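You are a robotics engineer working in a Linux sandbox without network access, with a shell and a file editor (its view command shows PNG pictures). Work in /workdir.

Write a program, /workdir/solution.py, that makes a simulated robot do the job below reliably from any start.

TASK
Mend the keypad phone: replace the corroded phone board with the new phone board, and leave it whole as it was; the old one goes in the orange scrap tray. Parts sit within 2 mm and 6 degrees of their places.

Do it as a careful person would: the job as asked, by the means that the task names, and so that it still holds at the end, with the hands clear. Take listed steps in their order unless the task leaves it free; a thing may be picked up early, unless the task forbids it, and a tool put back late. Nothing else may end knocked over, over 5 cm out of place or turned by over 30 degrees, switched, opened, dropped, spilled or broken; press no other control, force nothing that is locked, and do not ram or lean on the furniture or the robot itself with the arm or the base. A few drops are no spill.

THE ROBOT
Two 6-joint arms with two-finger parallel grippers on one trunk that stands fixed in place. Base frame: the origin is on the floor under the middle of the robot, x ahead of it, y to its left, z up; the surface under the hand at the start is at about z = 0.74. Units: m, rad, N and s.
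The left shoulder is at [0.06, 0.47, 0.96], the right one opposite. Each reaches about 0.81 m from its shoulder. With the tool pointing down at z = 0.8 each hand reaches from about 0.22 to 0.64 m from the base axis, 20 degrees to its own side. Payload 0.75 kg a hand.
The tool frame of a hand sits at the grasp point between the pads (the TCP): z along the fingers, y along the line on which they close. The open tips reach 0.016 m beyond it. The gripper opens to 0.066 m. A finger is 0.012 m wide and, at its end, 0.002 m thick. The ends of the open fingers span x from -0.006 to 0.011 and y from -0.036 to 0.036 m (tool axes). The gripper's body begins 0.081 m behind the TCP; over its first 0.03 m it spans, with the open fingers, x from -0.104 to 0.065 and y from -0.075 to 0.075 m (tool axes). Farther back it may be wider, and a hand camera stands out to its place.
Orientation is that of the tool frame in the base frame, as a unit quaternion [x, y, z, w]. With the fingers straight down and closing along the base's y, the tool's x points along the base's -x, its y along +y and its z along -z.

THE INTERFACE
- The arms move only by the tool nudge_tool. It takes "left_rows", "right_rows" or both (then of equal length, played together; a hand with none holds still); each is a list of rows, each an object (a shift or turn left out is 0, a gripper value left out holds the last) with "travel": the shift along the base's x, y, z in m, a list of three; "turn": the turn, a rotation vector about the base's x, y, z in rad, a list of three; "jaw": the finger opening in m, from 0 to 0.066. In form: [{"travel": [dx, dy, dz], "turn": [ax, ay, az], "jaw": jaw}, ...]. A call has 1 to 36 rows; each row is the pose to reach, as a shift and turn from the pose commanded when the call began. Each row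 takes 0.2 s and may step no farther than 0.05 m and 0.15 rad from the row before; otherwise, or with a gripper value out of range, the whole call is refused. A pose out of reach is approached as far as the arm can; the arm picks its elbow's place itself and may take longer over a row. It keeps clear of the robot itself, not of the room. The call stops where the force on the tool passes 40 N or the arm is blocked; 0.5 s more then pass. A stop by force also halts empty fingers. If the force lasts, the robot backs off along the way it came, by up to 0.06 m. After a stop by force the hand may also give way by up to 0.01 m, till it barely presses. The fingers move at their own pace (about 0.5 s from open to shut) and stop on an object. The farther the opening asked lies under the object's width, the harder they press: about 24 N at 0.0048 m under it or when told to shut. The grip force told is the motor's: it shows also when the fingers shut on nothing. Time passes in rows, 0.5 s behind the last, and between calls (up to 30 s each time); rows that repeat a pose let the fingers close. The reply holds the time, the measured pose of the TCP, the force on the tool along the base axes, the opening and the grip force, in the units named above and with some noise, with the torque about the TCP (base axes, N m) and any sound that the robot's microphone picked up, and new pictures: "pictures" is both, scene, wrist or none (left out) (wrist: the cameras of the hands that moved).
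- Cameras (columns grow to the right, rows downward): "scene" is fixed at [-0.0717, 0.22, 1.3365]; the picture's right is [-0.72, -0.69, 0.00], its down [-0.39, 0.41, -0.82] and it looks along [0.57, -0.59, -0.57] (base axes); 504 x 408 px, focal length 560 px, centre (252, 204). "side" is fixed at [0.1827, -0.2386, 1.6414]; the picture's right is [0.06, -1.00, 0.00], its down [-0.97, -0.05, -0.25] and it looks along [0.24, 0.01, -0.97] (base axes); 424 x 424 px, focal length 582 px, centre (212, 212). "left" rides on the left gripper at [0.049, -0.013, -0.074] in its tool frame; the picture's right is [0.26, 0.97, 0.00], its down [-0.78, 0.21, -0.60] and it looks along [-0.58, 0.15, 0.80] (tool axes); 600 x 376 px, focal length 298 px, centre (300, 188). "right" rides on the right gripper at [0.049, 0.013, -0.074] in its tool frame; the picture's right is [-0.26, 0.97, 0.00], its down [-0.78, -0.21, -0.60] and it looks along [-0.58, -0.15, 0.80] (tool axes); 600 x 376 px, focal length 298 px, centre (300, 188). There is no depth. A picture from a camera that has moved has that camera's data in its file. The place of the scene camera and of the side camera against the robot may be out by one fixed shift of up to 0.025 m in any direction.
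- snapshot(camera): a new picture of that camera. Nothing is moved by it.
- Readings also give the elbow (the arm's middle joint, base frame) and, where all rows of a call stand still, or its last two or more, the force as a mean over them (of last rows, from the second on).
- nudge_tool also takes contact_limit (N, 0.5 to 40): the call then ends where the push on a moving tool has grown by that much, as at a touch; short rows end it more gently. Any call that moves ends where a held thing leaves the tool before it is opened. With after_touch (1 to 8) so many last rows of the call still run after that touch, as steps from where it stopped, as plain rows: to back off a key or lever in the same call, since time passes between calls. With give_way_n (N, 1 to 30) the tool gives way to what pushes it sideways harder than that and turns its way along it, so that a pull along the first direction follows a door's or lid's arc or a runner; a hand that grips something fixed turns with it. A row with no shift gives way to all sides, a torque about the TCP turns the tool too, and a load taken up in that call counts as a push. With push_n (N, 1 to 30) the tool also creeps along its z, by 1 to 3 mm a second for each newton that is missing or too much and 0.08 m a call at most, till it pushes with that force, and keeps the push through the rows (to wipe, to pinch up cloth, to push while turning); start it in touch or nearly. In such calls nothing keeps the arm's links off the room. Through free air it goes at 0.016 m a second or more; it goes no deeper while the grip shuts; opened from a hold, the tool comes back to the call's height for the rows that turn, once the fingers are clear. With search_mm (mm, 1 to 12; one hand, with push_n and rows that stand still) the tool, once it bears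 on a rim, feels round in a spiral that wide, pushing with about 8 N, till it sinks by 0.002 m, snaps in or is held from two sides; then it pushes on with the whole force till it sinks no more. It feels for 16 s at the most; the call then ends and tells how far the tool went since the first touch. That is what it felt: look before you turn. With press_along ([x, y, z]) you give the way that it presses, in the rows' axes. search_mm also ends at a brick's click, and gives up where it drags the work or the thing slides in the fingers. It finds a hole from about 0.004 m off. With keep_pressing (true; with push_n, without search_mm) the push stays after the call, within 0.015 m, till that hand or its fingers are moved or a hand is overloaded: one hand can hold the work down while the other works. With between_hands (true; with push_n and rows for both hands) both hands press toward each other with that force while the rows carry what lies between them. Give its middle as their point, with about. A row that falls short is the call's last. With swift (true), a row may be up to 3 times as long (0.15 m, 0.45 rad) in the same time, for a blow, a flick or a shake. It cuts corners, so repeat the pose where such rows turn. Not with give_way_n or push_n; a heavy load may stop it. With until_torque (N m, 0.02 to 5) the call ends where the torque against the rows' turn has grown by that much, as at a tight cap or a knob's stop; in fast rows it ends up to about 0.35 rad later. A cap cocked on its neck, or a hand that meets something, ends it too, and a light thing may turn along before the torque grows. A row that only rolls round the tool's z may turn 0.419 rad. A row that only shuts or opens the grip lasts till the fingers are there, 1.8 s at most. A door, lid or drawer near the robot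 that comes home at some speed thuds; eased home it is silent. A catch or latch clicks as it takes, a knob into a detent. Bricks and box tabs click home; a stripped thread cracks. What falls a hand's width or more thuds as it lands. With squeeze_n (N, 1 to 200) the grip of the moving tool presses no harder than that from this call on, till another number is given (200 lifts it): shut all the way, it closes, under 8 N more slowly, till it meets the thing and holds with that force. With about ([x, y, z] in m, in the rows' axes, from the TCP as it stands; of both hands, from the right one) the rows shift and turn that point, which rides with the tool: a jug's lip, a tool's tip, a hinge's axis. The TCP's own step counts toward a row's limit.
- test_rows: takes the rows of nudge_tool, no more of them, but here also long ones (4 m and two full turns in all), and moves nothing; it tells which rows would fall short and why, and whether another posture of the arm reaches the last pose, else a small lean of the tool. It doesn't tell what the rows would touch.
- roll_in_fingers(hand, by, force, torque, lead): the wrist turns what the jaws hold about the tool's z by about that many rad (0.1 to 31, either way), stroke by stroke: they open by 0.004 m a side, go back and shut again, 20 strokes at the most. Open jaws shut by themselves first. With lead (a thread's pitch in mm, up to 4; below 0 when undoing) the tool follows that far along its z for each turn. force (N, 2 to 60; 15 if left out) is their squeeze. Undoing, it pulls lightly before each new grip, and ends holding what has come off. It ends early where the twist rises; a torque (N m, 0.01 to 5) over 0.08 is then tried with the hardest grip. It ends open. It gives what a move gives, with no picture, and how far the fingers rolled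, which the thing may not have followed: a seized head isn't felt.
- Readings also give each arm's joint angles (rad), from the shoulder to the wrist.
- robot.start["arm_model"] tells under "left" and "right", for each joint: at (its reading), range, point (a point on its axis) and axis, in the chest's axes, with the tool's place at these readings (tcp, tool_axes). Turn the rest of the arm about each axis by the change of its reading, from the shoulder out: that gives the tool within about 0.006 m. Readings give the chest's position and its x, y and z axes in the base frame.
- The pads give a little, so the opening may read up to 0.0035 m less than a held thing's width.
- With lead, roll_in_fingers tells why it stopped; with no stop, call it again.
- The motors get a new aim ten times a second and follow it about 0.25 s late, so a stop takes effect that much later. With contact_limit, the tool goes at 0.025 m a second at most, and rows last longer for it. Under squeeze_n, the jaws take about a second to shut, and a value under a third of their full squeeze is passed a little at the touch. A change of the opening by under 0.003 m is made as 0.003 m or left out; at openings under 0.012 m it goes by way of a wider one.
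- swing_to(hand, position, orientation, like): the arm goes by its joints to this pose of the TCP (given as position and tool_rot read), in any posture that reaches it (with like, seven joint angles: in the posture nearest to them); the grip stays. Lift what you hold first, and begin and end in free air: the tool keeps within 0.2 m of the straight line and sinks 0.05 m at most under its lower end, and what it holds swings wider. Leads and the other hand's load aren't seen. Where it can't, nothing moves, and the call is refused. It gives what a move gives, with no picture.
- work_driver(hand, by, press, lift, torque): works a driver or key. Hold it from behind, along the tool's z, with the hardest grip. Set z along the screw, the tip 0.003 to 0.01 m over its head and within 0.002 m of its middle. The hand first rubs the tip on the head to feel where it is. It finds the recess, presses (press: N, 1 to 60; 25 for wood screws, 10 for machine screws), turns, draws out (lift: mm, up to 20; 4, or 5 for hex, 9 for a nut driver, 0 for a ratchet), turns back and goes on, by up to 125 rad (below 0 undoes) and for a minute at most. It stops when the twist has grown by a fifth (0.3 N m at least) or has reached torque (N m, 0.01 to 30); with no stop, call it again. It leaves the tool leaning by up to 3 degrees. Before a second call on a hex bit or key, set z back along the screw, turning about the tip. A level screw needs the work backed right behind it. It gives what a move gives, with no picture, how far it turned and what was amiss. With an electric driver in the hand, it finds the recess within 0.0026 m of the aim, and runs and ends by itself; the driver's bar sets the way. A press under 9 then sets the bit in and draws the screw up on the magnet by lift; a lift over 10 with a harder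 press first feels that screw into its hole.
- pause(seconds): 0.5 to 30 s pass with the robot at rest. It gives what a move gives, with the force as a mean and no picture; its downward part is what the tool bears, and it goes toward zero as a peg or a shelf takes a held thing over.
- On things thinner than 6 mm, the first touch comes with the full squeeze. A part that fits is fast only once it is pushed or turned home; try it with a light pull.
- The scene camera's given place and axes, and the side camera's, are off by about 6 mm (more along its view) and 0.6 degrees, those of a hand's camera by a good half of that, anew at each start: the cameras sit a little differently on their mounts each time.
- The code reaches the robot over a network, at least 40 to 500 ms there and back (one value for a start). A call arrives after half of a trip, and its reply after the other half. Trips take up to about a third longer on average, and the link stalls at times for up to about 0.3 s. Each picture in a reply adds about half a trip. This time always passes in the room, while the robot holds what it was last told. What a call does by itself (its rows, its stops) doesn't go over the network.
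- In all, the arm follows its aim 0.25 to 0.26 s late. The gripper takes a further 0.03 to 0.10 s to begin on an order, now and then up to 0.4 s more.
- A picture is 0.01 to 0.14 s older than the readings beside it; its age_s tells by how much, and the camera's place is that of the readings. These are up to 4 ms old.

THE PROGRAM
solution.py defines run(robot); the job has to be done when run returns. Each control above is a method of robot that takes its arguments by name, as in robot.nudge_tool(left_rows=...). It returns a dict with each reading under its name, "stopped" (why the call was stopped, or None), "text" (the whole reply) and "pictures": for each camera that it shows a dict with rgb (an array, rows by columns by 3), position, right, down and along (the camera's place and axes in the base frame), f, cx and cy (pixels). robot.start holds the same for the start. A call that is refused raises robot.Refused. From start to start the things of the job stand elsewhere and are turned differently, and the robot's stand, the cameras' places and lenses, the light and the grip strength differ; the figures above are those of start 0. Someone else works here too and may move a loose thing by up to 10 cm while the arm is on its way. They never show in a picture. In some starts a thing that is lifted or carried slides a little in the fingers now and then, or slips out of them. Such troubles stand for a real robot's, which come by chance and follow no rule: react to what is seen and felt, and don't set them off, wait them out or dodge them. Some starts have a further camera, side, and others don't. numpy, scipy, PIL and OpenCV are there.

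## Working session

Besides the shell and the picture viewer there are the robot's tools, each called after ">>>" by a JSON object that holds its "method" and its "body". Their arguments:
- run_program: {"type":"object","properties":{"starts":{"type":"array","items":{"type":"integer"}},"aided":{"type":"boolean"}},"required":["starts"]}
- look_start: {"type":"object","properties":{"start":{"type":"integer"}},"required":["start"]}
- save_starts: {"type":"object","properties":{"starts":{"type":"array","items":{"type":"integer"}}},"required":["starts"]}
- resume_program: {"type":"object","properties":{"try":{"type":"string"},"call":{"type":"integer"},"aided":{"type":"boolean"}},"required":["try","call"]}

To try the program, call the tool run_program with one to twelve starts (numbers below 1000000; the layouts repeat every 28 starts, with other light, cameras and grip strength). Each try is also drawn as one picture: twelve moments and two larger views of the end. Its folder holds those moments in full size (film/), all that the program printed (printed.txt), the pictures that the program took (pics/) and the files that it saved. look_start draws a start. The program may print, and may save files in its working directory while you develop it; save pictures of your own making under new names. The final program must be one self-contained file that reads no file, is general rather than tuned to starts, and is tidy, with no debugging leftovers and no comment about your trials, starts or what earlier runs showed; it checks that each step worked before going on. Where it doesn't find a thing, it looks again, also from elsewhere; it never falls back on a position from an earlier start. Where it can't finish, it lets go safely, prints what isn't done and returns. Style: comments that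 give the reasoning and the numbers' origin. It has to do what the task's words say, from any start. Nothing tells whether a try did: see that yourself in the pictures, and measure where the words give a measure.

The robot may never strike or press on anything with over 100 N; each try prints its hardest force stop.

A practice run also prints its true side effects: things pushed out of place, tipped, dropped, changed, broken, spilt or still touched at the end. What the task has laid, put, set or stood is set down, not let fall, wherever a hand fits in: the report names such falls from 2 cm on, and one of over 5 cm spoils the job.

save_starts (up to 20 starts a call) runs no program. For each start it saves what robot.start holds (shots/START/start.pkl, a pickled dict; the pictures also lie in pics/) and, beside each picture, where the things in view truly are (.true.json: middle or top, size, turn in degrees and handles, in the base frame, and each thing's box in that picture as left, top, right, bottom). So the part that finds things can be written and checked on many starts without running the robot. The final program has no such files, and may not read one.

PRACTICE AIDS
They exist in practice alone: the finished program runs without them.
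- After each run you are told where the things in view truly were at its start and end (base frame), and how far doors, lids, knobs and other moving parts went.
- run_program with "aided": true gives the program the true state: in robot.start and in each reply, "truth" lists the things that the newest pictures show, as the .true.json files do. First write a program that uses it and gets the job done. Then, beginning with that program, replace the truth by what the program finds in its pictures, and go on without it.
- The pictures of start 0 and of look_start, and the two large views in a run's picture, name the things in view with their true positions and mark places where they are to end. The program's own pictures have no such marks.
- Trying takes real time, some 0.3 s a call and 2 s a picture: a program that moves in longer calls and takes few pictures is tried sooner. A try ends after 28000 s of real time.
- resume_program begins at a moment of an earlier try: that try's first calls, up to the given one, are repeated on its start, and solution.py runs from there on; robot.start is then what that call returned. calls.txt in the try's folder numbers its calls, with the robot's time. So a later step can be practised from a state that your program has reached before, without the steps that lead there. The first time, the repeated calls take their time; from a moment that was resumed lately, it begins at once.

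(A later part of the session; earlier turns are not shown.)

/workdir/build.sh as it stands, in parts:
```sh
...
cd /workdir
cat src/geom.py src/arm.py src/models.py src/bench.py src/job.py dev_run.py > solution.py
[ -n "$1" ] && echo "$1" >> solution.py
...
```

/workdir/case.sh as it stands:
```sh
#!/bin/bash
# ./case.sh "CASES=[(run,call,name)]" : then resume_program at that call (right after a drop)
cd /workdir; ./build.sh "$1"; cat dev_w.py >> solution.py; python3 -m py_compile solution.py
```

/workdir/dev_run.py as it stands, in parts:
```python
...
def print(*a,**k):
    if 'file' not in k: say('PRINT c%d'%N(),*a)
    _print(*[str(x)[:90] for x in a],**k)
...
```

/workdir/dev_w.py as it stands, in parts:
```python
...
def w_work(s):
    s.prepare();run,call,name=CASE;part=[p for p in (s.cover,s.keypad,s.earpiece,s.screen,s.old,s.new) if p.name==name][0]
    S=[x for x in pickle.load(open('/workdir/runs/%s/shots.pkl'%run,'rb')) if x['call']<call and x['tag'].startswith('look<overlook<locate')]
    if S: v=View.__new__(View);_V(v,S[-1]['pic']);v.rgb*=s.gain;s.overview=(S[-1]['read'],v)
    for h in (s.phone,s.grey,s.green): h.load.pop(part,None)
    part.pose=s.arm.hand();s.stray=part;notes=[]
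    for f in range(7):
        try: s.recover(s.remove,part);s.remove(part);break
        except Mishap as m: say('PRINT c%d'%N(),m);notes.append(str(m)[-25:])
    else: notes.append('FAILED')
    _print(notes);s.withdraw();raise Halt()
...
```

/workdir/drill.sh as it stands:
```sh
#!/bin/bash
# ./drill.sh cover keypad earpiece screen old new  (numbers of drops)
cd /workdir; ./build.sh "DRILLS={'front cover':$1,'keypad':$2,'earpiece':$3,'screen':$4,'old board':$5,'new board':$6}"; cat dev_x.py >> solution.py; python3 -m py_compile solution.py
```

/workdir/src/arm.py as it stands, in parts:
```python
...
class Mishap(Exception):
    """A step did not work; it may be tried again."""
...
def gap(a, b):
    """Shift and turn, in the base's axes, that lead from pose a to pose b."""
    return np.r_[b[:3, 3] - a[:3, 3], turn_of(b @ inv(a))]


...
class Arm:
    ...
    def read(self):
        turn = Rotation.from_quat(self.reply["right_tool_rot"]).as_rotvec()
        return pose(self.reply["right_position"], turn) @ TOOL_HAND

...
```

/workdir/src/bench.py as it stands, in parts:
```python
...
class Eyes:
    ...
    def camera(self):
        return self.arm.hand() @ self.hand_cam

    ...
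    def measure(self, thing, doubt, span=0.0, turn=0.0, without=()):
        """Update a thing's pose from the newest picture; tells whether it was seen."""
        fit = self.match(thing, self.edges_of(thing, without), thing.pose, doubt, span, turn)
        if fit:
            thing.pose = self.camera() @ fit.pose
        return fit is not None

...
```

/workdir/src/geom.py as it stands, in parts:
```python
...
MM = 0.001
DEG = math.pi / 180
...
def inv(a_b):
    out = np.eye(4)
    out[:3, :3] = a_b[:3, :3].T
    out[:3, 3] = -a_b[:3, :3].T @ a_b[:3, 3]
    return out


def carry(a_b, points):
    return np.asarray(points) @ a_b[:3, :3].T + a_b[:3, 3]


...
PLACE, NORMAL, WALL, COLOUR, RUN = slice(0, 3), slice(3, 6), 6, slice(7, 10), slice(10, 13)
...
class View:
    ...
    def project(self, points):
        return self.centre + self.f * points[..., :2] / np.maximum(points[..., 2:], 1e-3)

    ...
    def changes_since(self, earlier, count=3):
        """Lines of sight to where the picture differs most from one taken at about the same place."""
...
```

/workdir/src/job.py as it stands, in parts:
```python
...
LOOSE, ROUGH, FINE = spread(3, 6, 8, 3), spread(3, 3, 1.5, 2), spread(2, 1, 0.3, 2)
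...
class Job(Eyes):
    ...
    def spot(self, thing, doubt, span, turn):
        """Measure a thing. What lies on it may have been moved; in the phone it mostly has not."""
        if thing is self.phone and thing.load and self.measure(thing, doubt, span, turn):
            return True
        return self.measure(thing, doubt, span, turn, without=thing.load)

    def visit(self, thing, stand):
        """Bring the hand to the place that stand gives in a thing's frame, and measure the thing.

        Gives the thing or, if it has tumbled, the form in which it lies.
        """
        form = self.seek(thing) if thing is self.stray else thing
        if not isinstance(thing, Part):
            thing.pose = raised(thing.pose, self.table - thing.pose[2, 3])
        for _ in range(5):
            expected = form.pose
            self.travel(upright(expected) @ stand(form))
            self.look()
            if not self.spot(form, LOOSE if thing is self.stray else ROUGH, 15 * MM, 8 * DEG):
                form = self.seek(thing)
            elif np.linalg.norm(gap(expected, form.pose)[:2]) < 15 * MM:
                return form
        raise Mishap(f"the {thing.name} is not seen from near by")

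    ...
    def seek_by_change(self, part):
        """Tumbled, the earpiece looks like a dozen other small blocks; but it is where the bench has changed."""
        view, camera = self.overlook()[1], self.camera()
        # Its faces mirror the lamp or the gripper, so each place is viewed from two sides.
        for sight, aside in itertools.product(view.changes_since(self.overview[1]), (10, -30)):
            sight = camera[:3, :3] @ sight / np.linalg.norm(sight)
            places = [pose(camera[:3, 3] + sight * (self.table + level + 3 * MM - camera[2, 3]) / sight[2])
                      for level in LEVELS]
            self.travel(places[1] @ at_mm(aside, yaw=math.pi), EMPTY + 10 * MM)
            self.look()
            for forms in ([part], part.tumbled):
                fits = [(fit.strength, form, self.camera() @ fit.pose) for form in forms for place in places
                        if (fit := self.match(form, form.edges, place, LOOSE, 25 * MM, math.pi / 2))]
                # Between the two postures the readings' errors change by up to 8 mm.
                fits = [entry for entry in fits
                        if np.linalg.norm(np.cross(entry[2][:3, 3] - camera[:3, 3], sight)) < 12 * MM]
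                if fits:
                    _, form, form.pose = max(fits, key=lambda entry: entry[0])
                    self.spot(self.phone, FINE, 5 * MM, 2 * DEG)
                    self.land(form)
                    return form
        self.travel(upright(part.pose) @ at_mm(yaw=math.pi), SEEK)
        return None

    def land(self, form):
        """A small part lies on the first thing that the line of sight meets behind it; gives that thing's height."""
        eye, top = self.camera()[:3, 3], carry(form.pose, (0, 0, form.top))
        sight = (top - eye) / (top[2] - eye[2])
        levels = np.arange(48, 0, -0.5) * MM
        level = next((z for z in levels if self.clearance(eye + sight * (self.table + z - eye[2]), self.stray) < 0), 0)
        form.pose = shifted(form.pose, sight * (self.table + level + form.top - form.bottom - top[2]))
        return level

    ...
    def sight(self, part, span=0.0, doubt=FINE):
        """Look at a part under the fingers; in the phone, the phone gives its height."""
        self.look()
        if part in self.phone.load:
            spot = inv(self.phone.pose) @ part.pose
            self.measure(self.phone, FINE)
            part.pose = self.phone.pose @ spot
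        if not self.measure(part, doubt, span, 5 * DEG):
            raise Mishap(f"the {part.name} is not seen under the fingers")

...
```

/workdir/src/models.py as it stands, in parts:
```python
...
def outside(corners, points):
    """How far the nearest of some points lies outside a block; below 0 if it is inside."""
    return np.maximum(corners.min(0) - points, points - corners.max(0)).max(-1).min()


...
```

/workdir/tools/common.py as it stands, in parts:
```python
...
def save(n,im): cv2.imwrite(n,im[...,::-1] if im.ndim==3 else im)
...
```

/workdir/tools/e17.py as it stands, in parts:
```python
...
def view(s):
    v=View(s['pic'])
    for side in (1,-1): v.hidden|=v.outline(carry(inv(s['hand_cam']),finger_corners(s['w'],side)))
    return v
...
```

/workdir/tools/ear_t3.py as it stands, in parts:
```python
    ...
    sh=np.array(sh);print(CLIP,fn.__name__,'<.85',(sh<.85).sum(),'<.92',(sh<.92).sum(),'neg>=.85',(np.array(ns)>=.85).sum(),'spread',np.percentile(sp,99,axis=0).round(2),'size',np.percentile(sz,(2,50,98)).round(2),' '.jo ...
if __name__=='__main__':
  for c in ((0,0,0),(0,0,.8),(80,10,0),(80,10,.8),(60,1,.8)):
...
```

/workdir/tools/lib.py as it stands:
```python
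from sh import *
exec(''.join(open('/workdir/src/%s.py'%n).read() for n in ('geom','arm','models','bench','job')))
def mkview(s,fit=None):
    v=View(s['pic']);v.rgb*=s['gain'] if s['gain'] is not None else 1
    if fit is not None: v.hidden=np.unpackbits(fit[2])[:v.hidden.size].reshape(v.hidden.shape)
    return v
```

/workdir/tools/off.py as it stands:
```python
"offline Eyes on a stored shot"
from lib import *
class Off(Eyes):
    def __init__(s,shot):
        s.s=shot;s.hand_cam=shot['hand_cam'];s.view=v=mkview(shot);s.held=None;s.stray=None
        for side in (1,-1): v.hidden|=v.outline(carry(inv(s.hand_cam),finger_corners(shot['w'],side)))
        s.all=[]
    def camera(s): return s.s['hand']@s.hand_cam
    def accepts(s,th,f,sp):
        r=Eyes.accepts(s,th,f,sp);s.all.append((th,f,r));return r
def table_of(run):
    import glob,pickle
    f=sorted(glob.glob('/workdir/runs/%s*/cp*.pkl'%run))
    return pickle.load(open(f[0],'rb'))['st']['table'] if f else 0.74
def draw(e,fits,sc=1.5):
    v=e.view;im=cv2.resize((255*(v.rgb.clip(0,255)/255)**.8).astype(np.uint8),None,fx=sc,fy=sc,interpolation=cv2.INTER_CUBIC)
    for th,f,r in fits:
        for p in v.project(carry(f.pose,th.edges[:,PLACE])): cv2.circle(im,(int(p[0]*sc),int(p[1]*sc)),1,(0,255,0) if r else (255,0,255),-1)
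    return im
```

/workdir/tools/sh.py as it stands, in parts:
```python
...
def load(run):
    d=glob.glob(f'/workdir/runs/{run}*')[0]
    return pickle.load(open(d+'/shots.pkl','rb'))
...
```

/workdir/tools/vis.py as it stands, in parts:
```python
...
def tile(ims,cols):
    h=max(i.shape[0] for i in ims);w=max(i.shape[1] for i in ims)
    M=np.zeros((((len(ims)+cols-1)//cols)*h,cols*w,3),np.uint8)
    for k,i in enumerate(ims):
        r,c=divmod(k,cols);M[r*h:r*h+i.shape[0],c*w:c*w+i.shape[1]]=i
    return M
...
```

View /workdir/view/a.png

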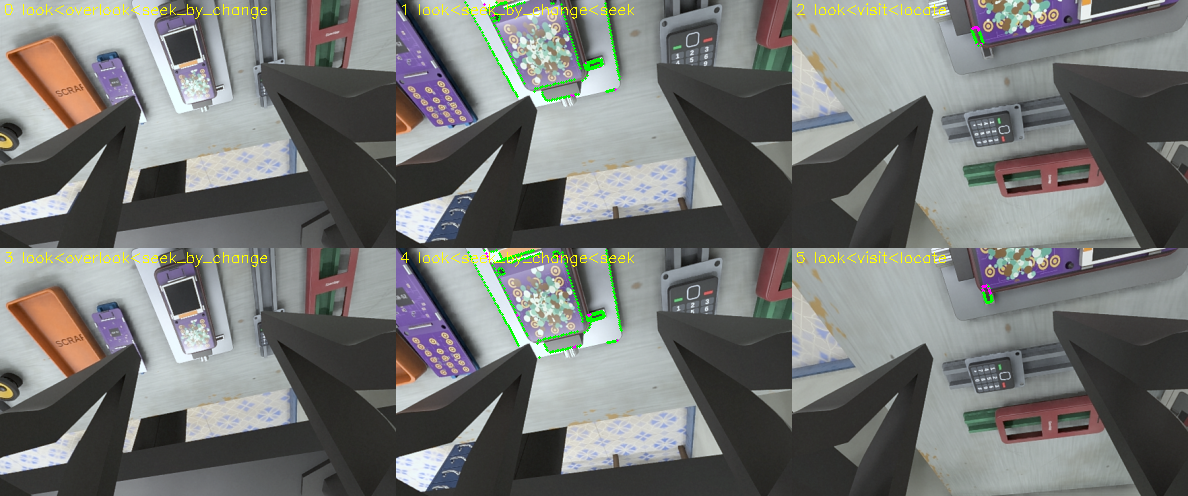

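```bash
cd /workdir && python3 - <<'E'
def sub(f,a,b):
    s=open(f).read();assert s.count(a)==1,(f,a,s.count(a));open(f,'w').write(s.replace(a,b))
J='src/job.py'
sub(J,'''    def visit(self, thing, stand):
''','''    def follow(self, form, doubt, span, turn):
        """Measure a thing again. Fallen on the holder, the earpiece may lie in deep shade; there the phone leads to it."""
        phone = self.phone
        place = inv(phone.pose) @ form.pose
        if form.small and self.stray and outside(phone.corners, place[:3, 3]) < 10 * MM and self.spot(phone, doubt, span, turn):
            form.pose = phone.pose @ place
            self.measure(form, FINE)
            return True
        return self.spot(form, doubt, span, turn)

    def visit(self, thing, stand):
''')
sub(J,'''            if not self.spot(form, LOOSE if thing is self.stray else ROUGH, 15 * MM, 8 * DEG):''','''            if not self.follow(form, LOOSE if thing is self.stray else ROUGH, 15 * MM, 8 * DEG):''')
sub(J,'''        if not self.measure(part, doubt, span, 5 * DEG):
            raise Mishap(f"the {part.name} is not seen under''','''        if not self.follow(part, doubt, span, 5 * DEG):
            raise Mishap(f"the {part.name} is not seen under''')
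E
./case.sh "CASES=[('049_start4',141,'earpiece'),('049_start23',158,'earpiece'),('049_start9',740,'earpiece'),('049_start17',264,'earpiece'),('048_start4',293,'earpiece')]"
```

```text
(no output)
```

>>> {"method": "resume_program", "body": {"try": "049_start23", "call": 158}}

```text
start 23: the program ran to its end; ended at 328 s after 68 calls; force stops 0; side effects: none; picture: runs/052_start23/film.png
truly, at the start (base frame, m): new phone board middle [0.419, -0.128, 0.755], turned -94.0 degrees; small phone screen middle [0.467, -0.245, 0.782], turned -90.0 degrees; black keypad middle [0.418, -0.245, 0.783], turned -90.0 degrees; red front cover middle [0.445, -0.245, 0.78], turned -90.0 degrees; scrap top [0.445, -0.05, 0.744], turned -90.0 degrees; woofer middle [0.315, 0.105, 0.756], turned -90.0 degrees; orange scrap tray middle [0.445, -0.05, 0.751], turned -90.0 degrees; woofer middle [0.405, 0.105, 0.756], turned -90.0 degrees; blue board rest middle [0.418, -0.128, 0.746], turned -94.0 degrees; green parts rest middle [0.43, -0.425, 0.746], turned -90.0 degrees; grey parts rest middle [0.43, -0.35, 0.746], turned -90.0 degrees; tweeter middle [0.49, 0.105, 0.752], turned -90.0 degrees; phone leaflet middle [0.625, -0.286, 0.887], turned -92.0 degrees; phone holder middle [0.445, -0.245, 0.762], turned -90.0 degrees; grey front panel middle [0.405, 0.197, 0.748], turned -90.0 degrees; brown speaker cabinet middle [0.405, 0.3, 0.771], turned -90.0 degrees
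truly, at the end (base frame, m): new phone board middle [0.419, -0.128, 0.755], turned -94.0 degrees; small phone screen middle [0.466, -0.245, 0.782], turned -90.0 degrees; earpiece middle [0.333, -0.286, 0.742], turned -90.0 degrees; black keypad middle [0.383, -0.35, 0.756], turned -90.0 degrees; red front cover middle [0.431, -0.425, 0.758], turned -90.0 degrees; corroded phone board middle [0.445, -0.245, 0.779], turned -90.0 degrees; scrap top [0.445, -0.05, 0.744], turned -90.0 degrees; grey parts rest middle [0.43, -0.35, 0.746], turned -90.0 degrees; phone holder middle [0.445, -0.245, 0.762], turned -90.0 degrees; green parts rest middle [0.43, -0.425, 0.746], turned -90.0 degrees; blue board rest middle [0.418, -0.128, 0.746], turned -94.0 degrees; woofer middle [0.315, 0.105, 0.756], turned -90.0 degrees; phone leaflet middle [0.625, -0.286, 0.887], turned -92.0 degrees; brown speaker cabinet middle [0.405, 0.3, 0.771], turned -90.0 degrees; grey front panel middle [0.405, 0.197, 0.748], turned -90.0 degrees; woofer middle [0.405, 0.105, 0.756], turned -90.0 degrees
[]
calls 226 pics 9 64s
```

>>> {"method": "resume_program", "body": {"try": "049_start9", "call": 740}}

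```text
start 9: the program ran to its end; ended at 1343 s after 70 calls; force stops 0; side effects: none; picture: runs/053_start9/film.png
truly, at the start (base frame, m): new phone board middle [0.436, -0.146, 0.755], turned -90.0 degrees; small phone screen middle [0.467, -0.245, 0.782], turned -90.0 degrees; black keypad middle [0.418, -0.245, 0.783], turned -90.0 degrees; red front cover middle [0.445, -0.245, 0.78], turned -90.0 degrees; scrap top [0.445, -0.05, 0.744], turned -90.0 degrees; woofer middle [0.315, 0.105, 0.756], turned -90.0 degrees; woofer middle [0.405, 0.105, 0.756], turned -90.0 degrees; orange scrap tray middle [0.445, -0.05, 0.751], turned -90.0 degrees; green parts rest middle [0.43, -0.425, 0.746], turned -90.0 degrees; grey parts rest middle [0.43, -0.35, 0.746], turned -90.0 degrees; tweeter middle [0.49, 0.105, 0.752], turned -90.0 degrees; blue board rest middle [0.435, -0.146, 0.746], turned -90.0 degrees; phone holder middle [0.445, -0.245, 0.762], turned -90.0 degrees; grey front panel middle [0.405, 0.197, 0.748], turned -90.0 degrees; phone leaflet middle [0.633, -0.274, 0.887], turned -91.0 degrees; brown speaker cabinet middle [0.405, 0.3, 0.771], turned -90.0 degrees
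truly, at the end (base frame, m): new phone board middle [0.436, -0.146, 0.755], turned -90.0 degrees; small phone screen middle [0.467, -0.245, 0.782], turned -90.0 degrees; earpiece middle [0.333, -0.285, 0.742], turned -90.0 degrees; black keypad middle [0.387, -0.35, 0.756], turned -90.0 degrees; red front cover middle [0.428, -0.425, 0.758], turned -90.0 degrees; corroded phone board middle [0.446, -0.245, 0.779], turned -90.0 degrees; scrap top [0.445, -0.05, 0.744], turned -90.0 degrees; phone holder middle [0.445, -0.245, 0.762], turned -90.0 degrees; grey parts rest middle [0.43, -0.35, 0.746], turned -90.0 degrees; green parts rest middle [0.43, -0.425, 0.746], turned -90.0 degrees; blue board rest middle [0.435, -0.146, 0.746], turned -90.0 degrees; woofer middle [0.315, 0.105, 0.756], turned -90.0 degrees; brown speaker cabinet middle [0.405, 0.3, 0.771], turned -90.0 degrees; grey front panel middle [0.405, 0.197, 0.748], turned -90.0 degrees; phone leaflet middle [0.633, -0.274, 0.887], turned -91.0 degrees; orange scrap tray middle [0.445, -0.05, 0.751], turned -90.0 degrees
[]
calls 810 pics 11 103s
```

>>> {"method": "resume_program", "body": {"try": "048_start4", "call": 293}}

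```text
start 4: the program ran to its end; ended at 831 s after 275 calls; force stops 0; side effects: none; picture: runs/054_start4/film.png
truly, at the start (base frame, m): new phone board middle [0.418, -0.128, 0.755], turned -92.0 degrees; small phone screen middle [0.467, -0.245, 0.782], turned -90.0 degrees; black keypad middle [0.418, -0.245, 0.783], turned -90.0 degrees; red front cover middle [0.445, -0.245, 0.78], turned -90.0 degrees; scrap top [0.445, -0.05, 0.744], turned -90.0 degrees; woofer middle [0.315, 0.105, 0.756], turned -90.0 degrees; woofer middle [0.405, 0.105, 0.756], turned -90.0 degrees; orange scrap tray middle [0.445, -0.05, 0.751], turned -90.0 degrees; grey parts rest middle [0.43, -0.35, 0.746], turned -90.0 degrees; green parts rest middle [0.43, -0.425, 0.746], turned -90.0 degrees; blue board rest middle [0.417, -0.128, 0.746], turned -92.0 degrees; phone holder middle [0.445, -0.245, 0.762], turned -90.0 degrees; tweeter middle [0.49, 0.105, 0.752], turned -90.0 degrees; grey front panel middle [0.405, 0.197, 0.748], turned -90.0 degrees; phone leaflet middle [0.611, -0.217, 0.887], turned -90.0 degrees; brown speaker cabinet middle [0.405, 0.3, 0.771], turned -90.0 degrees
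truly, at the end (base frame, m): new phone board middle [0.418, -0.128, 0.755], turned -92.0 degrees; small phone screen middle [0.466, -0.244, 0.782], turned -90.0 degrees; earpiece middle [0.332, -0.285, 0.742], turned -89.0 degrees; black keypad middle [0.383, -0.349, 0.756], turned -90.0 degrees; red front cover middle [0.422, -0.425, 0.758], turned -90.0 degrees; corroded phone board middle [0.445, -0.244, 0.779], turned -90.0 degrees; scrap top [0.445, -0.05, 0.744], turned -90.0 degrees; phone holder middle [0.445, -0.245, 0.762], turned -90.0 degrees; grey parts rest middle [0.43, -0.35, 0.746], turned -90.0 degrees; green parts rest middle [0.43, -0.425, 0.746], turned -90.0 degrees; blue board rest middle [0.417, -0.128, 0.746], turned -92.0 degrees; woofer middle [0.315, 0.105, 0.756], turned -90.0 degrees; brown speaker cabinet middle [0.405, 0.3, 0.771], turned -90.0 degrees; phone leaflet middle [0.611, -0.217, 0.887], turned -90.0 degrees; grey front panel middle [0.405, 0.197, 0.748], turned -90.0 degrees; orange scrap tray middle [0.445, -0.05, 0.751], turned -90.0 degrees
[]
calls 568 pics 36 336s
```

```bash
cd /workdir && python3 - <<'E'
def sub(f,a,b):
    s=open(f).read();assert s.count(a)==1,(f,a,s.count(a));open(f,'w').write(s.replace(a,b))
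J='src/job.py'
sub(J,'''                    self.spot(self.phone, FINE, 5 * MM, 2 * DEG)
''','')
sub(J,'''        eye, top = self.camera()[:3, 3], carry(form.pose, (0, 0, form.top))
''','''        self.spot(self.phone, ROUGH, 10 * MM, 3 * DEG)
        eye, top = self.camera()[:3, 3], carry(form.pose, (0, 0, form.top))
''')
E
./drill.sh 2 2 4 2 1 2
```

```text
(no output)
```

>>> {"method": "run_program", "body": {"starts": [1,5,11,20,24,26]}}

```text
start 1: the program ran to its end; ended at 1310 s after 790 calls; force stops 0; side effects: kp holder is still touched; picture: runs/055_start1/film.png
truly, at the start (base frame, m): new phone board middle [0.511, -0.149, 0.755], turned -85.0 degrees; small phone screen middle [0.517, -0.245, 0.782], turned -90.0 degrees; black keypad middle [0.468, -0.245, 0.783], turned -90.0 degrees; red front cover middle [0.495, -0.245, 0.78], turned -90.0 degrees; scrap top [0.495, -0.05, 0.744], turned -90.0 degrees; grey parts rest middle [0.48, -0.35, 0.746], turned -90.0 degrees; woofer middle [0.365, 0.105, 0.756], turned -90.0 degrees; phone holder middle [0.495, -0.245, 0.762], turned -90.0 degrees; green parts rest middle [0.48, -0.425, 0.746], turned -90.0 degrees; woofer middle [0.455, 0.105, 0.756], turned -90.0 degrees; blue board rest middle [0.51, -0.149, 0.746], turned -85.0 degrees; orange scrap tray middle [0.495, -0.05, 0.751], turned -90.0 degrees; grey front panel middle [0.455, 0.197, 0.748], turned -90.0 degrees; phone leaflet middle [0.674, -0.244, 0.887], turned -91.0 degrees; tweeter middle [0.54, 0.105, 0.752], turned -90.0 degrees; brown speaker cabinet middle [0.455, 0.3, 0.771], turned -90.0 degrees
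truly, at the end (base frame, m): new phone board middle [0.511, -0.149, 0.755], turned -85.0 degrees; small phone screen middle [0.516, -0.245, 0.782], turned -90.0 degrees; earpiece middle [0.401, -0.272, 0.744], turned -79.0 degrees; black keypad middle [0.433, -0.353, 0.756], turned -89.0 degrees; red front cover middle [0.47, -0.424, 0.758], turned -89.0 degrees; corroded phone board middle [0.495, -0.245, 0.779], turned -90.0 degrees; scrap top [0.495, -0.05, 0.744], turned -90.0 degrees; phone holder middle [0.495, -0.245, 0.762], turned -90.0 degrees; grey parts rest middle [0.48, -0.352, 0.746], turned -89.0 degrees; blue board rest middle [0.51, -0.149, 0.746], turned -85.0 degrees; green parts rest middle [0.48, -0.425, 0.746], turned -90.0 degrees; orange scrap tray middle [0.495, -0.05, 0.751], turned -90.0 degrees; phone leaflet middle [0.674, -0.244, 0.887], turned -91.0 degrees; woofer middle [0.365, 0.105, 0.756], turned -90.0 degrees; brown speaker cabinet middle [0.455, 0.3, 0.771], turned -90.0 degrees; grey front panel middle [0.455, 0.197, 0.748], turned -90.0 degrees
FAILED earpiece 1
fro0:46 fro0:54 key0:43 key0:67 ear1:86
calls 790 pics 142 1139s

start 5: the program ran to its end; ended at 1675 s after 1166 calls; force stops 0; side effects: none; picture: runs/055_start5/film.png
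truly, at the start (base frame, m): new phone board middle [0.414, -0.143, 0.755], turned -90.0 degrees; small phone screen middle [0.467, -0.245, 0.782], turned -90.0 degrees; black keypad middle [0.418, -0.245, 0.783], turned -90.0 degrees; red front cover middle [0.445, -0.245, 0.78], turned -90.0 degrees; scrap top [0.445, -0.05, 0.744], turned -90.0 degrees; woofer middle [0.315, 0.105, 0.756], turned -90.0 degrees; orange scrap tray middle [0.445, -0.05, 0.751], turned -90.0 degrees; woofer middle [0.405, 0.105, 0.756], turned -90.0 degrees; blue board rest middle [0.413, -0.143, 0.746], turned -90.0 degrees; tweeter middle [0.49, 0.105, 0.752], turned -90.0 degrees; grey front panel middle [0.405, 0.197, 0.748], turned -90.0 degrees; green parts rest middle [0.43, -0.425, 0.746], turned -90.0 degrees; grey parts rest middle [0.43, -0.35, 0.746], turned -90.0 degrees; phone holder middle [0.445, -0.245, 0.762], turned -90.0 degrees; phone leaflet middle [0.624, -0.252, 0.887], turned -89.0 degrees; brown speaker cabinet middle [0.405, 0.3, 0.771], turned -90.0 degrees
truly, at the end (base frame, m): new phone board middle [0.414, -0.143, 0.755], turned -90.0 degrees; small phone screen middle [0.466, -0.245, 0.782], turned -90.0 degrees; earpiece middle [0.39, -0.321, 0.744], turned -90.0 degrees; black keypad middle [0.382, -0.35, 0.756], turned -90.0 degrees; red front cover middle [0.428, -0.422, 0.758], turned -87.0 degrees; corroded phone board middle [0.445, -0.245, 0.779], turned -90.0 degrees; scrap top [0.445, -0.05, 0.744], turned -90.0 degrees; woofer middle [0.315, 0.105, 0.756], turned -90.0 degrees; brown speaker cabinet middle [0.405, 0.3, 0.771], turned -90.0 degrees; grey front panel middle [0.405, 0.197, 0.748], turned -90.0 degrees; woofer middle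 [0.405, 0.105, 0.756], turned -90.0 degrees; tweeter middle [0.49, 0.105, 0.752], turned -90.0 degrees; grey parts rest middle [0.43, -0.35, 0.746], turned -90.0 degrees; green parts rest middle [0.428, -0.429, 0.746], turned -88.0 degrees; speaker leaflet middle [0.631, 0.33, 0.887], turned -90.0 degrees; phone holder middle [0.445, -0.245, 0.762], turned -90.0 degrees
FAILED earpiece 1
fro0:100 fro0:90 key0:66 key0:62 ear1:109
calls 1166 pics 255 1536s

start 11: the program ran to its end; ended at 1441 s after 1056 calls; force stops 0; side effects: none; picture: runs/055_start11/film.png
truly, at the start (base frame, m): new phone board middle [0.488, -0.155, 0.755], turned -95.0 degrees; small phone screen middle [0.467, -0.245, 0.782], turned -90.0 degrees; black keypad middle [0.418, -0.245, 0.783], turned -90.0 degrees; red front cover middle [0.445, -0.245, 0.78], turned -90.0 degrees; scrap top [0.445, -0.05, 0.744], turned -90.0 degrees; woofer middle [0.315, 0.105, 0.756], turned -90.0 degrees; orange scrap tray middle [0.445, -0.05, 0.751], turned -90.0 degrees; woofer middle [0.405, 0.105, 0.756], turned -90.0 degrees; blue board rest middle [0.487, -0.155, 0.746], turned -95.0 degrees; grey parts rest middle [0.43, -0.35, 0.746], turned -90.0 degrees; tweeter middle [0.49, 0.105, 0.752], turned -90.0 degrees; green parts rest middle [0.43, -0.425, 0.746], turned -90.0 degrees; phone holder middle [0.445, -0.245, 0.762], turned -90.0 degrees; grey front panel middle [0.405, 0.197, 0.748], turned -90.0 degrees; phone leaflet middle [0.63, -0.206, 0.887], turned -90.0 degrees; brown speaker cabinet middle [0.405, 0.3, 0.771], turned -90.0 degrees
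truly, at the end (base frame, m): new phone board middle [0.488, -0.155, 0.755], turned -95.0 degrees; small phone screen middle [0.466, -0.246, 0.782], turned -90.0 degrees; earpiece middle [0.357, -0.325, 0.742], turned 41.0 degrees; black keypad middle [0.38, -0.354, 0.756], turned -89.0 degrees; red front cover middle [0.432, -0.423, 0.758], turned -90.0 degrees; corroded phone board middle [0.445, -0.245, 0.779], turned -90.0 degrees; scrap top [0.445, -0.05, 0.744], turned -90.0 degrees; grey parts rest middle [0.429, -0.353, 0.746], turned -89.0 degrees; phone holder middle [0.445, -0.245, 0.762], turned -90.0 degrees; green parts rest middle [0.43, -0.425, 0.746], turned -90.0 degrees; blue board rest middle [0.487, -0.155, 0.746], turned -95.0 degrees; woofer middle [0.315, 0.105, 0.756], turned -90.0 degrees; brown speaker cabinet middle [0.405, 0.3, 0.771], turned -90.0 degrees; grey front panel middle [0.405, 0.197, 0.748], turned -90.0 degrees; orange scrap tray middle [0.445, -0.05, 0.751], turned -90.0 degrees; woofer middle [0.405, 0.105, 0.756], turned -90.0 degrees
FAILED earpiece 2
fro0:65 fro0:34 key0:52 key0:38 ear0:55 ear0:168
calls 1056 pics 164 1247s

start 20: the program ran to its end; ended at 2638 s after 1926 calls; force stops 0; side effects: none; picture: runs/055_start20/film.png
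truly, at the start (base frame, m): new phone board middle [0.378, -0.145, 0.755], turned -77.0 degrees; small phone screen middle [0.467, -0.245, 0.782], turned -90.0 degrees; black keypad middle [0.418, -0.245, 0.783], turned -90.0 degrees; red front cover middle [0.445, -0.245, 0.78], turned -90.0 degrees; scrap top [0.445, -0.05, 0.744], turned -90.0 degrees; woofer middle [0.315, 0.105, 0.756], turned -90.0 degrees; woofer middle [0.405, 0.105, 0.756], turned -90.0 degrees; orange scrap tray middle [0.445, -0.05, 0.751], turned -90.0 degrees; blue board rest middle [0.377, -0.145, 0.746], turned -77.0 degrees; tweeter middle [0.49, 0.105, 0.752], turned -90.0 degrees; grey front panel middle [0.405, 0.197, 0.748], turned -90.0 degrees; phone holder middle [0.445, -0.245, 0.762], turned -90.0 degrees; green parts rest middle [0.43, -0.425, 0.746], turned -90.0 degrees; grey parts rest middle [0.43, -0.35, 0.746], turned -90.0 degrees; brown speaker cabinet middle [0.405, 0.3, 0.771], turned -90.0 degrees; phone leaflet middle [0.628, -0.27, 0.887], turned -88.0 degrees
truly, at the end (base frame, m): new phone board middle [0.294, -0.314, 0.743], turned -179.0 degrees; small phone screen middle [0.458, -0.349, 0.754], turned -90.0 degrees; earpiece middle [0.335, -0.282, 0.742], turned 90.0 degrees; black keypad middle [0.382, -0.351, 0.756], turned -90.0 degrees; red front cover middle [0.421, -0.424, 0.758], turned -90.0 degrees; corroded phone board middle [0.447, -0.045, 0.747], turned -92.0 degrees; scrap top [0.445, -0.05, 0.744], turned -90.0 degrees; grey parts rest middle [0.43, -0.35, 0.746], turned -90.0 degrees; phone holder middle [0.445, -0.244, 0.762], turned -90.0 degrees; green parts rest middle [0.43, -0.425, 0.746], turned -90.0 degrees; blue board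 rest middle [0.377, -0.143, 0.746], turned -78.0 degrees; woofer middle [0.315, 0.105, 0.756], turned -90.0 degrees; brown speaker cabinet middle [0.405, 0.3, 0.771], turned -90.0 degrees; grey front panel middle [0.405, 0.197, 0.748], turned -90.0 degrees; woofer middle [0.405, 0.105, 0.756], turned -90.0 degrees; phone leaflet middle [0.628, -0.27, 0.887], turned -88.0 degrees
fro0:46 fro0:43 key0:35 key0:59 ear0:74 ear4:423 ear0:57 ear3:386 scr0:51 scr0:48 old1:90 new1:97 new0:60
calls 1926 pics 281 1946s

start 24: the program ran to its end; ended at 1549 s after 918 calls; force stops 0; side effects: none; picture: runs/055_start24/film.png
truly, at the start (base frame, m): new phone board middle [0.468, -0.15, 0.755], turned -89.0 degrees; small phone screen middle [0.467, -0.245, 0.782], turned -90.0 degrees; black keypad middle [0.418, -0.245, 0.783], turned -90.0 degrees; red front cover middle [0.445, -0.245, 0.78], turned -90.0 degrees; scrap top [0.445, -0.05, 0.744], turned -90.0 degrees; woofer middle [0.315, 0.105, 0.756], turned -90.0 degrees; woofer middle [0.405, 0.105, 0.756], turned -90.0 degrees; grey parts rest middle [0.43, -0.35, 0.746], turned -90.0 degrees; green parts rest middle [0.43, -0.425, 0.746], turned -90.0 degrees; orange scrap tray middle [0.445, -0.05, 0.751], turned -90.0 degrees; phone holder middle [0.445, -0.245, 0.762], turned -90.0 degrees; grey front panel middle [0.405, 0.197, 0.748], turned -90.0 degrees; phone leaflet middle [0.616, -0.264, 0.887], turned -91.0 degrees; tweeter middle [0.49, 0.105, 0.752], turned -90.0 degrees; blue board rest middle [0.467, -0.15, 0.746], turned -89.0 degrees; brown speaker cabinet middle [0.405, 0.3, 0.771], turned -90.0 degrees
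truly, at the end (base frame, m): new phone board middle [0.468, -0.15, 0.755], turned -89.0 degrees; small phone screen middle [0.466, -0.245, 0.782], turned -90.0 degrees; earpiece middle [0.437, -0.252, 0.782], turned -93.0 degrees; black keypad middle [0.381, -0.35, 0.756], turned -90.0 degrees; red front cover middle [0.424, -0.425, 0.758], turned -90.0 degrees; corroded phone board middle [0.445, -0.245, 0.779], turned -90.0 degrees; scrap top [0.445, -0.05, 0.744], turned -90.0 degrees; blue board rest middle [0.467, -0.15, 0.746], turned -89.0 degrees; orange scrap tray middle [0.445, -0.05, 0.751], turned -90.0 degrees; phone holder middle [0.445, -0.245, 0.762], turned -90.0 degrees; phone leaflet middle [0.637, -0.248, 0.887], turned -90.0 degrees; tweeter middle [0.49, 0.105, 0.752], turned -90.0 degrees; woofer middle [0.405, 0.105, 0.756], turned -90.0 degrees; grey parts rest middle [0.43, -0.35, 0.746], turned -90.0 degrees; woofer middle [0.315, 0.105, 0.756], turned -90.0 degrees; brown speaker cabinet middle [0.405, 0.3, 0.771], turned -90.0 degrees
FAILED earpiece 3
fro1:57 fro2:75 key0:49 key0:44 ear0:70 ear0:48 ear0:49
calls 918 pics 184 1311s

start 26: the program ran to its end; ended at 683 s after 409 calls; force stops 0; side effects: none; picture: runs/055_start26/film.png
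truly, at the start (base frame, m): new phone board middle [0.471, -0.147, 0.755], turned -102.0 degrees; small phone screen middle [0.467, -0.245, 0.782], turned -90.0 degrees; black keypad middle [0.418, -0.245, 0.783], turned -90.0 degrees; red front cover middle [0.445, -0.245, 0.78], turned -90.0 degrees; scrap top [0.445, -0.05, 0.744], turned -90.0 degrees; woofer middle [0.315, 0.105, 0.756], turned -90.0 degrees; woofer middle [0.405, 0.105, 0.756], turned -90.0 degrees; orange scrap tray middle [0.445, -0.05, 0.751], turned -90.0 degrees; tweeter middle [0.49, 0.105, 0.752], turned -90.0 degrees; grey parts rest middle [0.43, -0.35, 0.746], turned -90.0 degrees; green parts rest middle [0.43, -0.425, 0.746], turned -90.0 degrees; blue board rest middle [0.47, -0.147, 0.746], turned -102.0 degrees; grey front panel middle [0.405, 0.197, 0.748], turned -90.0 degrees; phone holder middle [0.445, -0.245, 0.762], turned -90.0 degrees; phone leaflet middle [0.629, -0.235, 0.887], turned -92.0 degrees; brown speaker cabinet middle [0.405, 0.3, 0.771], turned -90.0 degrees
truly, at the end (base frame, m): new phone board middle [0.471, -0.147, 0.755], turned -102.0 degrees; small phone screen middle [0.467, -0.245, 0.782], turned -90.0 degrees; earpiece middle [0.495, -0.245, 0.782], turned -90.0 degrees; black keypad middle [0.411, -0.279, 0.77], turned -90.0 degrees; red front cover middle [0.427, -0.425, 0.758], turned -90.0 degrees; corroded phone board middle [0.446, -0.245, 0.779], turned -90.0 degrees; scrap top [0.445, -0.05, 0.744], turned -90.0 degrees; woofer middle [0.315, 0.105, 0.756], turned -90.0 degrees; brown speaker cabinet middle [0.405, 0.3, 0.771], turned -90.0 degrees; grey front panel middle [0.405, 0.197, 0.748], turned -90.0 degrees; woofer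 middle [0.405, 0.105, 0.756], turned -90.0 degrees; tweeter middle [0.49, 0.105, 0.752], turned -90.0 degrees; speaker leaflet middle [0.631, 0.33, 0.887], turned -90.0 degrees; orange scrap tray middle [0.445, -0.05, 0.751], turned -90.0 degrees
FAILED keypad 0
fro0:46 fro0:36
calls 409 pics 121 713s
```

```bash
cd /workdir && cat > tools/last.sh <<'E'
#!/bin/bash
# tools/last.sh RUN [n] : the last drill of a run
awk '/DRILL/{buf=""} {buf=buf"\n"$0} END{print buf}' /workdir/runs/$1/out.txt | grep "PRINT\|HOLD\|FELT\|visit.*#\|#.*spot<visit\|#.*follow<visit\|#.*sight<" | grep -v "practice\| phone [0-9]" | sed 's/measure<//; s/spot<//; s/follow<//; s/ d \[[^]]*\]//; s/sd \[.*//; s/-\?\b0\.0\b/0/g; s/earpiece/ear/; s/a move was stopped in//' | cut -c1-100 | head -${2:-14}
E
chmod +x tools/last.sh; for s in 1 5 11 24 26; do echo == $s; tools/last.sh 055_start$s 11; done
```

```text
== 1
PRINT c567 the ear has slipped out of the fingers
  HOLD tipped ear 0 [1] first 0.1 best 3.1 [-94.4 -28.1 3.2|0.7 0.7 10.8] yaw 180 lean 20
  FELT 5.6 tipped ear
PRINT c608 the fingers did not close on the tipped ear
  HOLD ear 0 [] first -3.0 best -1.1 [-87.5 -31.3 2.9|0.7 0.7 1.2] yaw 180 lean 10
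  #98 c622 visit ear 34 0.71 BAD hand [0.2 -0.6 67.4|-0.1 0.2 0.7] 
  FELT 7.9 ear
PRINT c642 the fingers did not close on the ear
  HOLD ear 0 [0] first -2.6 best -0.7 [-87.7 -28.4 3.2|0.6 0.8 0.2] yaw 180 lean 10
  #105 c655 visit ear 36 0.75 BAD hand [-0.7 -0.6 66.8|0.1 -0.1 0.7] 
  FELT 6.9 ear
== 5
PRINT c611 the ear has slipped out of the fingers
  HOLD ear 0 [] first -4.6 best -1.6 [-108.1 -119.8 1.7|0.6 0.6 -85.3] yaw 180 lean 30
PRINT c668 the ear is not seen under the fingers
  HOLD tipped ear 1 [] first -3.5 best 1.8 [-54.0 -77.6 3.7|0.6 0.1 -0.2] yaw -90 lean 30
PRINT c711 the tipped ear is not seen under the fingers
  HOLD ear 3 [] first -5.7 best -3.5 [-79.6 -204.4 3.5|-0.4 1.2 -82.4] yaw -90 lean 20
  FELT 3.5 ear
PRINT c785 the ear is not seen under the fingers
  HOLD ear 3 [] first -5.7 best -3.2 [-80.5 -200.5 0.7|0.1 1.0 -83.4] yaw 90 lean 20
PRINT c818 the ear is not seen under the fingers
  HOLD ear 2 [] first -3.4 best 6.4 [-48.8 -77.2 3.2|0.8 0.1 0] yaw -90 lean 0
== 11
PRINT c717 the ear has slipped out of the fingers
  HOLD ear 0 [] first -3.6 best 0.4 [-87.4 -80.6 1.4|1.2 1.0 -52.6] yaw -0 lean 30
PRINT c756 the ear is not seen under the fingers
  HOLD ear 0 [] first -3.0 best 0.5 [-86.1 -81.9 4.7|0.6 1.0 -47.5] yaw -0 lean 30
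  FELT -1.6 ear
PRINT c818 the ear is not seen under the fingers
  HOLD ear 0 [] first -3.4 best 0.5 [-86.0 -82.3 5.2|0.6 0.9 -47.4] yaw -0 lean 30
  FELT 0.2 ear
PRINT c859 the ear is not seen under the fingers
  HOLD ear 0 [] first -3.6 best 0.5 [-86.0 -82.4 5.3|0.5 0.9 -47.5] yaw -0 lean 30
  FELT 0 ear
== 24
PRINT c713 the ear has slipped out of the fingers
  HOLD ear 0 []  [143.9 63.6 0.3|-0.7 0.3 0] 
PRINT c756 the ear lies where the hand cannot take it
  HOLD ear 0 []  [133.2 104.1 0.9|0.1 0.8 179.2] 
PRINT c793 the ear lies where the hand cannot take it
  HOLD ear 0 []  [304.3 17.3 -4.2|2.3 -0.3 179.0] 
PRINT c825 the ear lies where the hand cannot take it
PRINT c852 the hand does not reach its goal
  HOLD tipped ear 1 [] first -3.3 best -3.3 [80.9 112.6 1.8|-1.0 1.3 -92.3] yaw -90 lean 10
PRINT c874 the tipped ear is not seen under the fingers
PRINT c896 the hand does not reach its goal
== 26
PRINT c179 the keypad has slipped out of the fingers
  HOLD overturned keypad 3 [] first -10.4 best -3.0 [-62.7 25.7 1.7|1.7 7.2 -87.0] yaw -90 lean 20
PRINT c234 the keypad is not found
PRINT c264 the keypad is not found
PRINT c293 the keypad is not found
PRINT c323 the keypad is not found
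PRINT c353 the keypad is not found
PRINT c378 the keypad is not found
PRINT c409 the keypad is not found
PRINT c409 calls 409 pics 121 713s
```

```bash
cd /workdir/tools && cat > after.py <<'E'
"python3 after.py scale RUN... : for the last drop of each run, the overview and the first two close views"
from off import *
import re
ims=[];sc=float(sys.argv[1])
for run in sys.argv[2:]:
    S=load(run);c=int(re.findall(r'PRINT c(\d+) .*slipped',open('/workdir/runs/%s/out.txt'%run).read())[-1])
    idx=[i for i,s in enumerate(S) if s['call']>c][:4]
    for i in idx:
        im=np.array(S[i]['pic']['rgb']);im=(255*(im/255)**.8).astype(np.uint8);ims.append(cv2.resize(im[0:230,130:470],None,fx=sc,fy=sc));cv2.putText(ims[-1],run[-2:]+' %d '%i+S[i]['tag'][5:16],(2,14),0,.5,(255,255,0))
save('/workdir/view/a.png',tile(ims,4))
E
python3 after.py 0.9 055_start1 055_start5 055_start11 055_start24 055_start26
```

```text
(no output)
```

View /workdir/view/a.png

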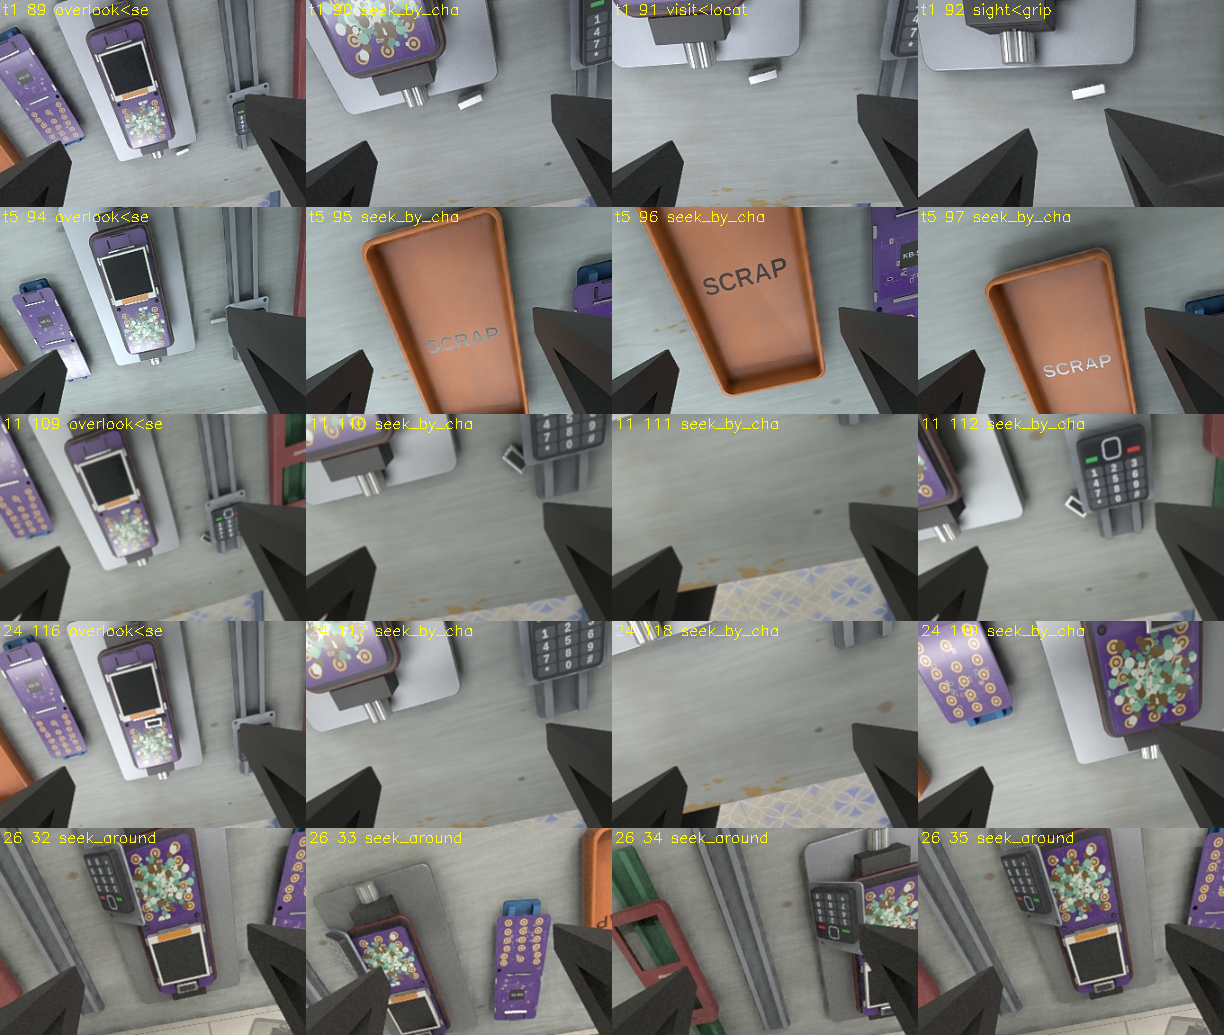

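```bash
cd /workdir/tools && cat > chg.py <<'E'
"change detection on stored overview pairs"
from off import *
import re,glob
def pairs(runs):
    for run in runs:
        S=load(run);last=None;seen=False
        for i,s in enumerate(S):
            if s['tag'].startswith('look<overlook<locate'): last=i;seen=False
            elif s['tag'].startswith('look<overlook<seek') and last is not None and not seen:
                seen=True;yield run,last,i,S[last],s
if __name__=='__main__':
  ims=[]
  for run,a,b,A,B in pairs(sys.argv[1:]):
    if (run[-2:],b) not in (('24',116),('t5',94)): continue
    e,f=Off(A),Off(B);print(run,a,b,np.round(gap(A['read'],B['read'])*1e3,1),A['w'],B['w'])
    P=f.view.project(np.array(f.view.changes_since(e.view,6)))
    for v in (e.view,f.view):
        im=v.rgb.clip(0,255).astype(np.uint8).copy()
        for k,p in enumerate(P): cv2.putText(im,str(k),tuple(p.astype(int).tolist()),0,.5,(0,255,0),1);cv2.circle(im,tuple(p.astype(int).tolist()),2,(255,0,0),-1)
        ims.append(im[:240])
  save('/workdir/view/a.png',tile(ims,2))
E
python3 chg.py 055_start24 055_start5
```

```text
055_start24 110 116 [-0.7 -0.1 -0.4 -3.9  6.  -0.1] 0.0654 0.0658
055_start5 86 94 [-0.2 -0.5 -1.   0.1  4.1  3.9] 0.0654 0.0658
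```

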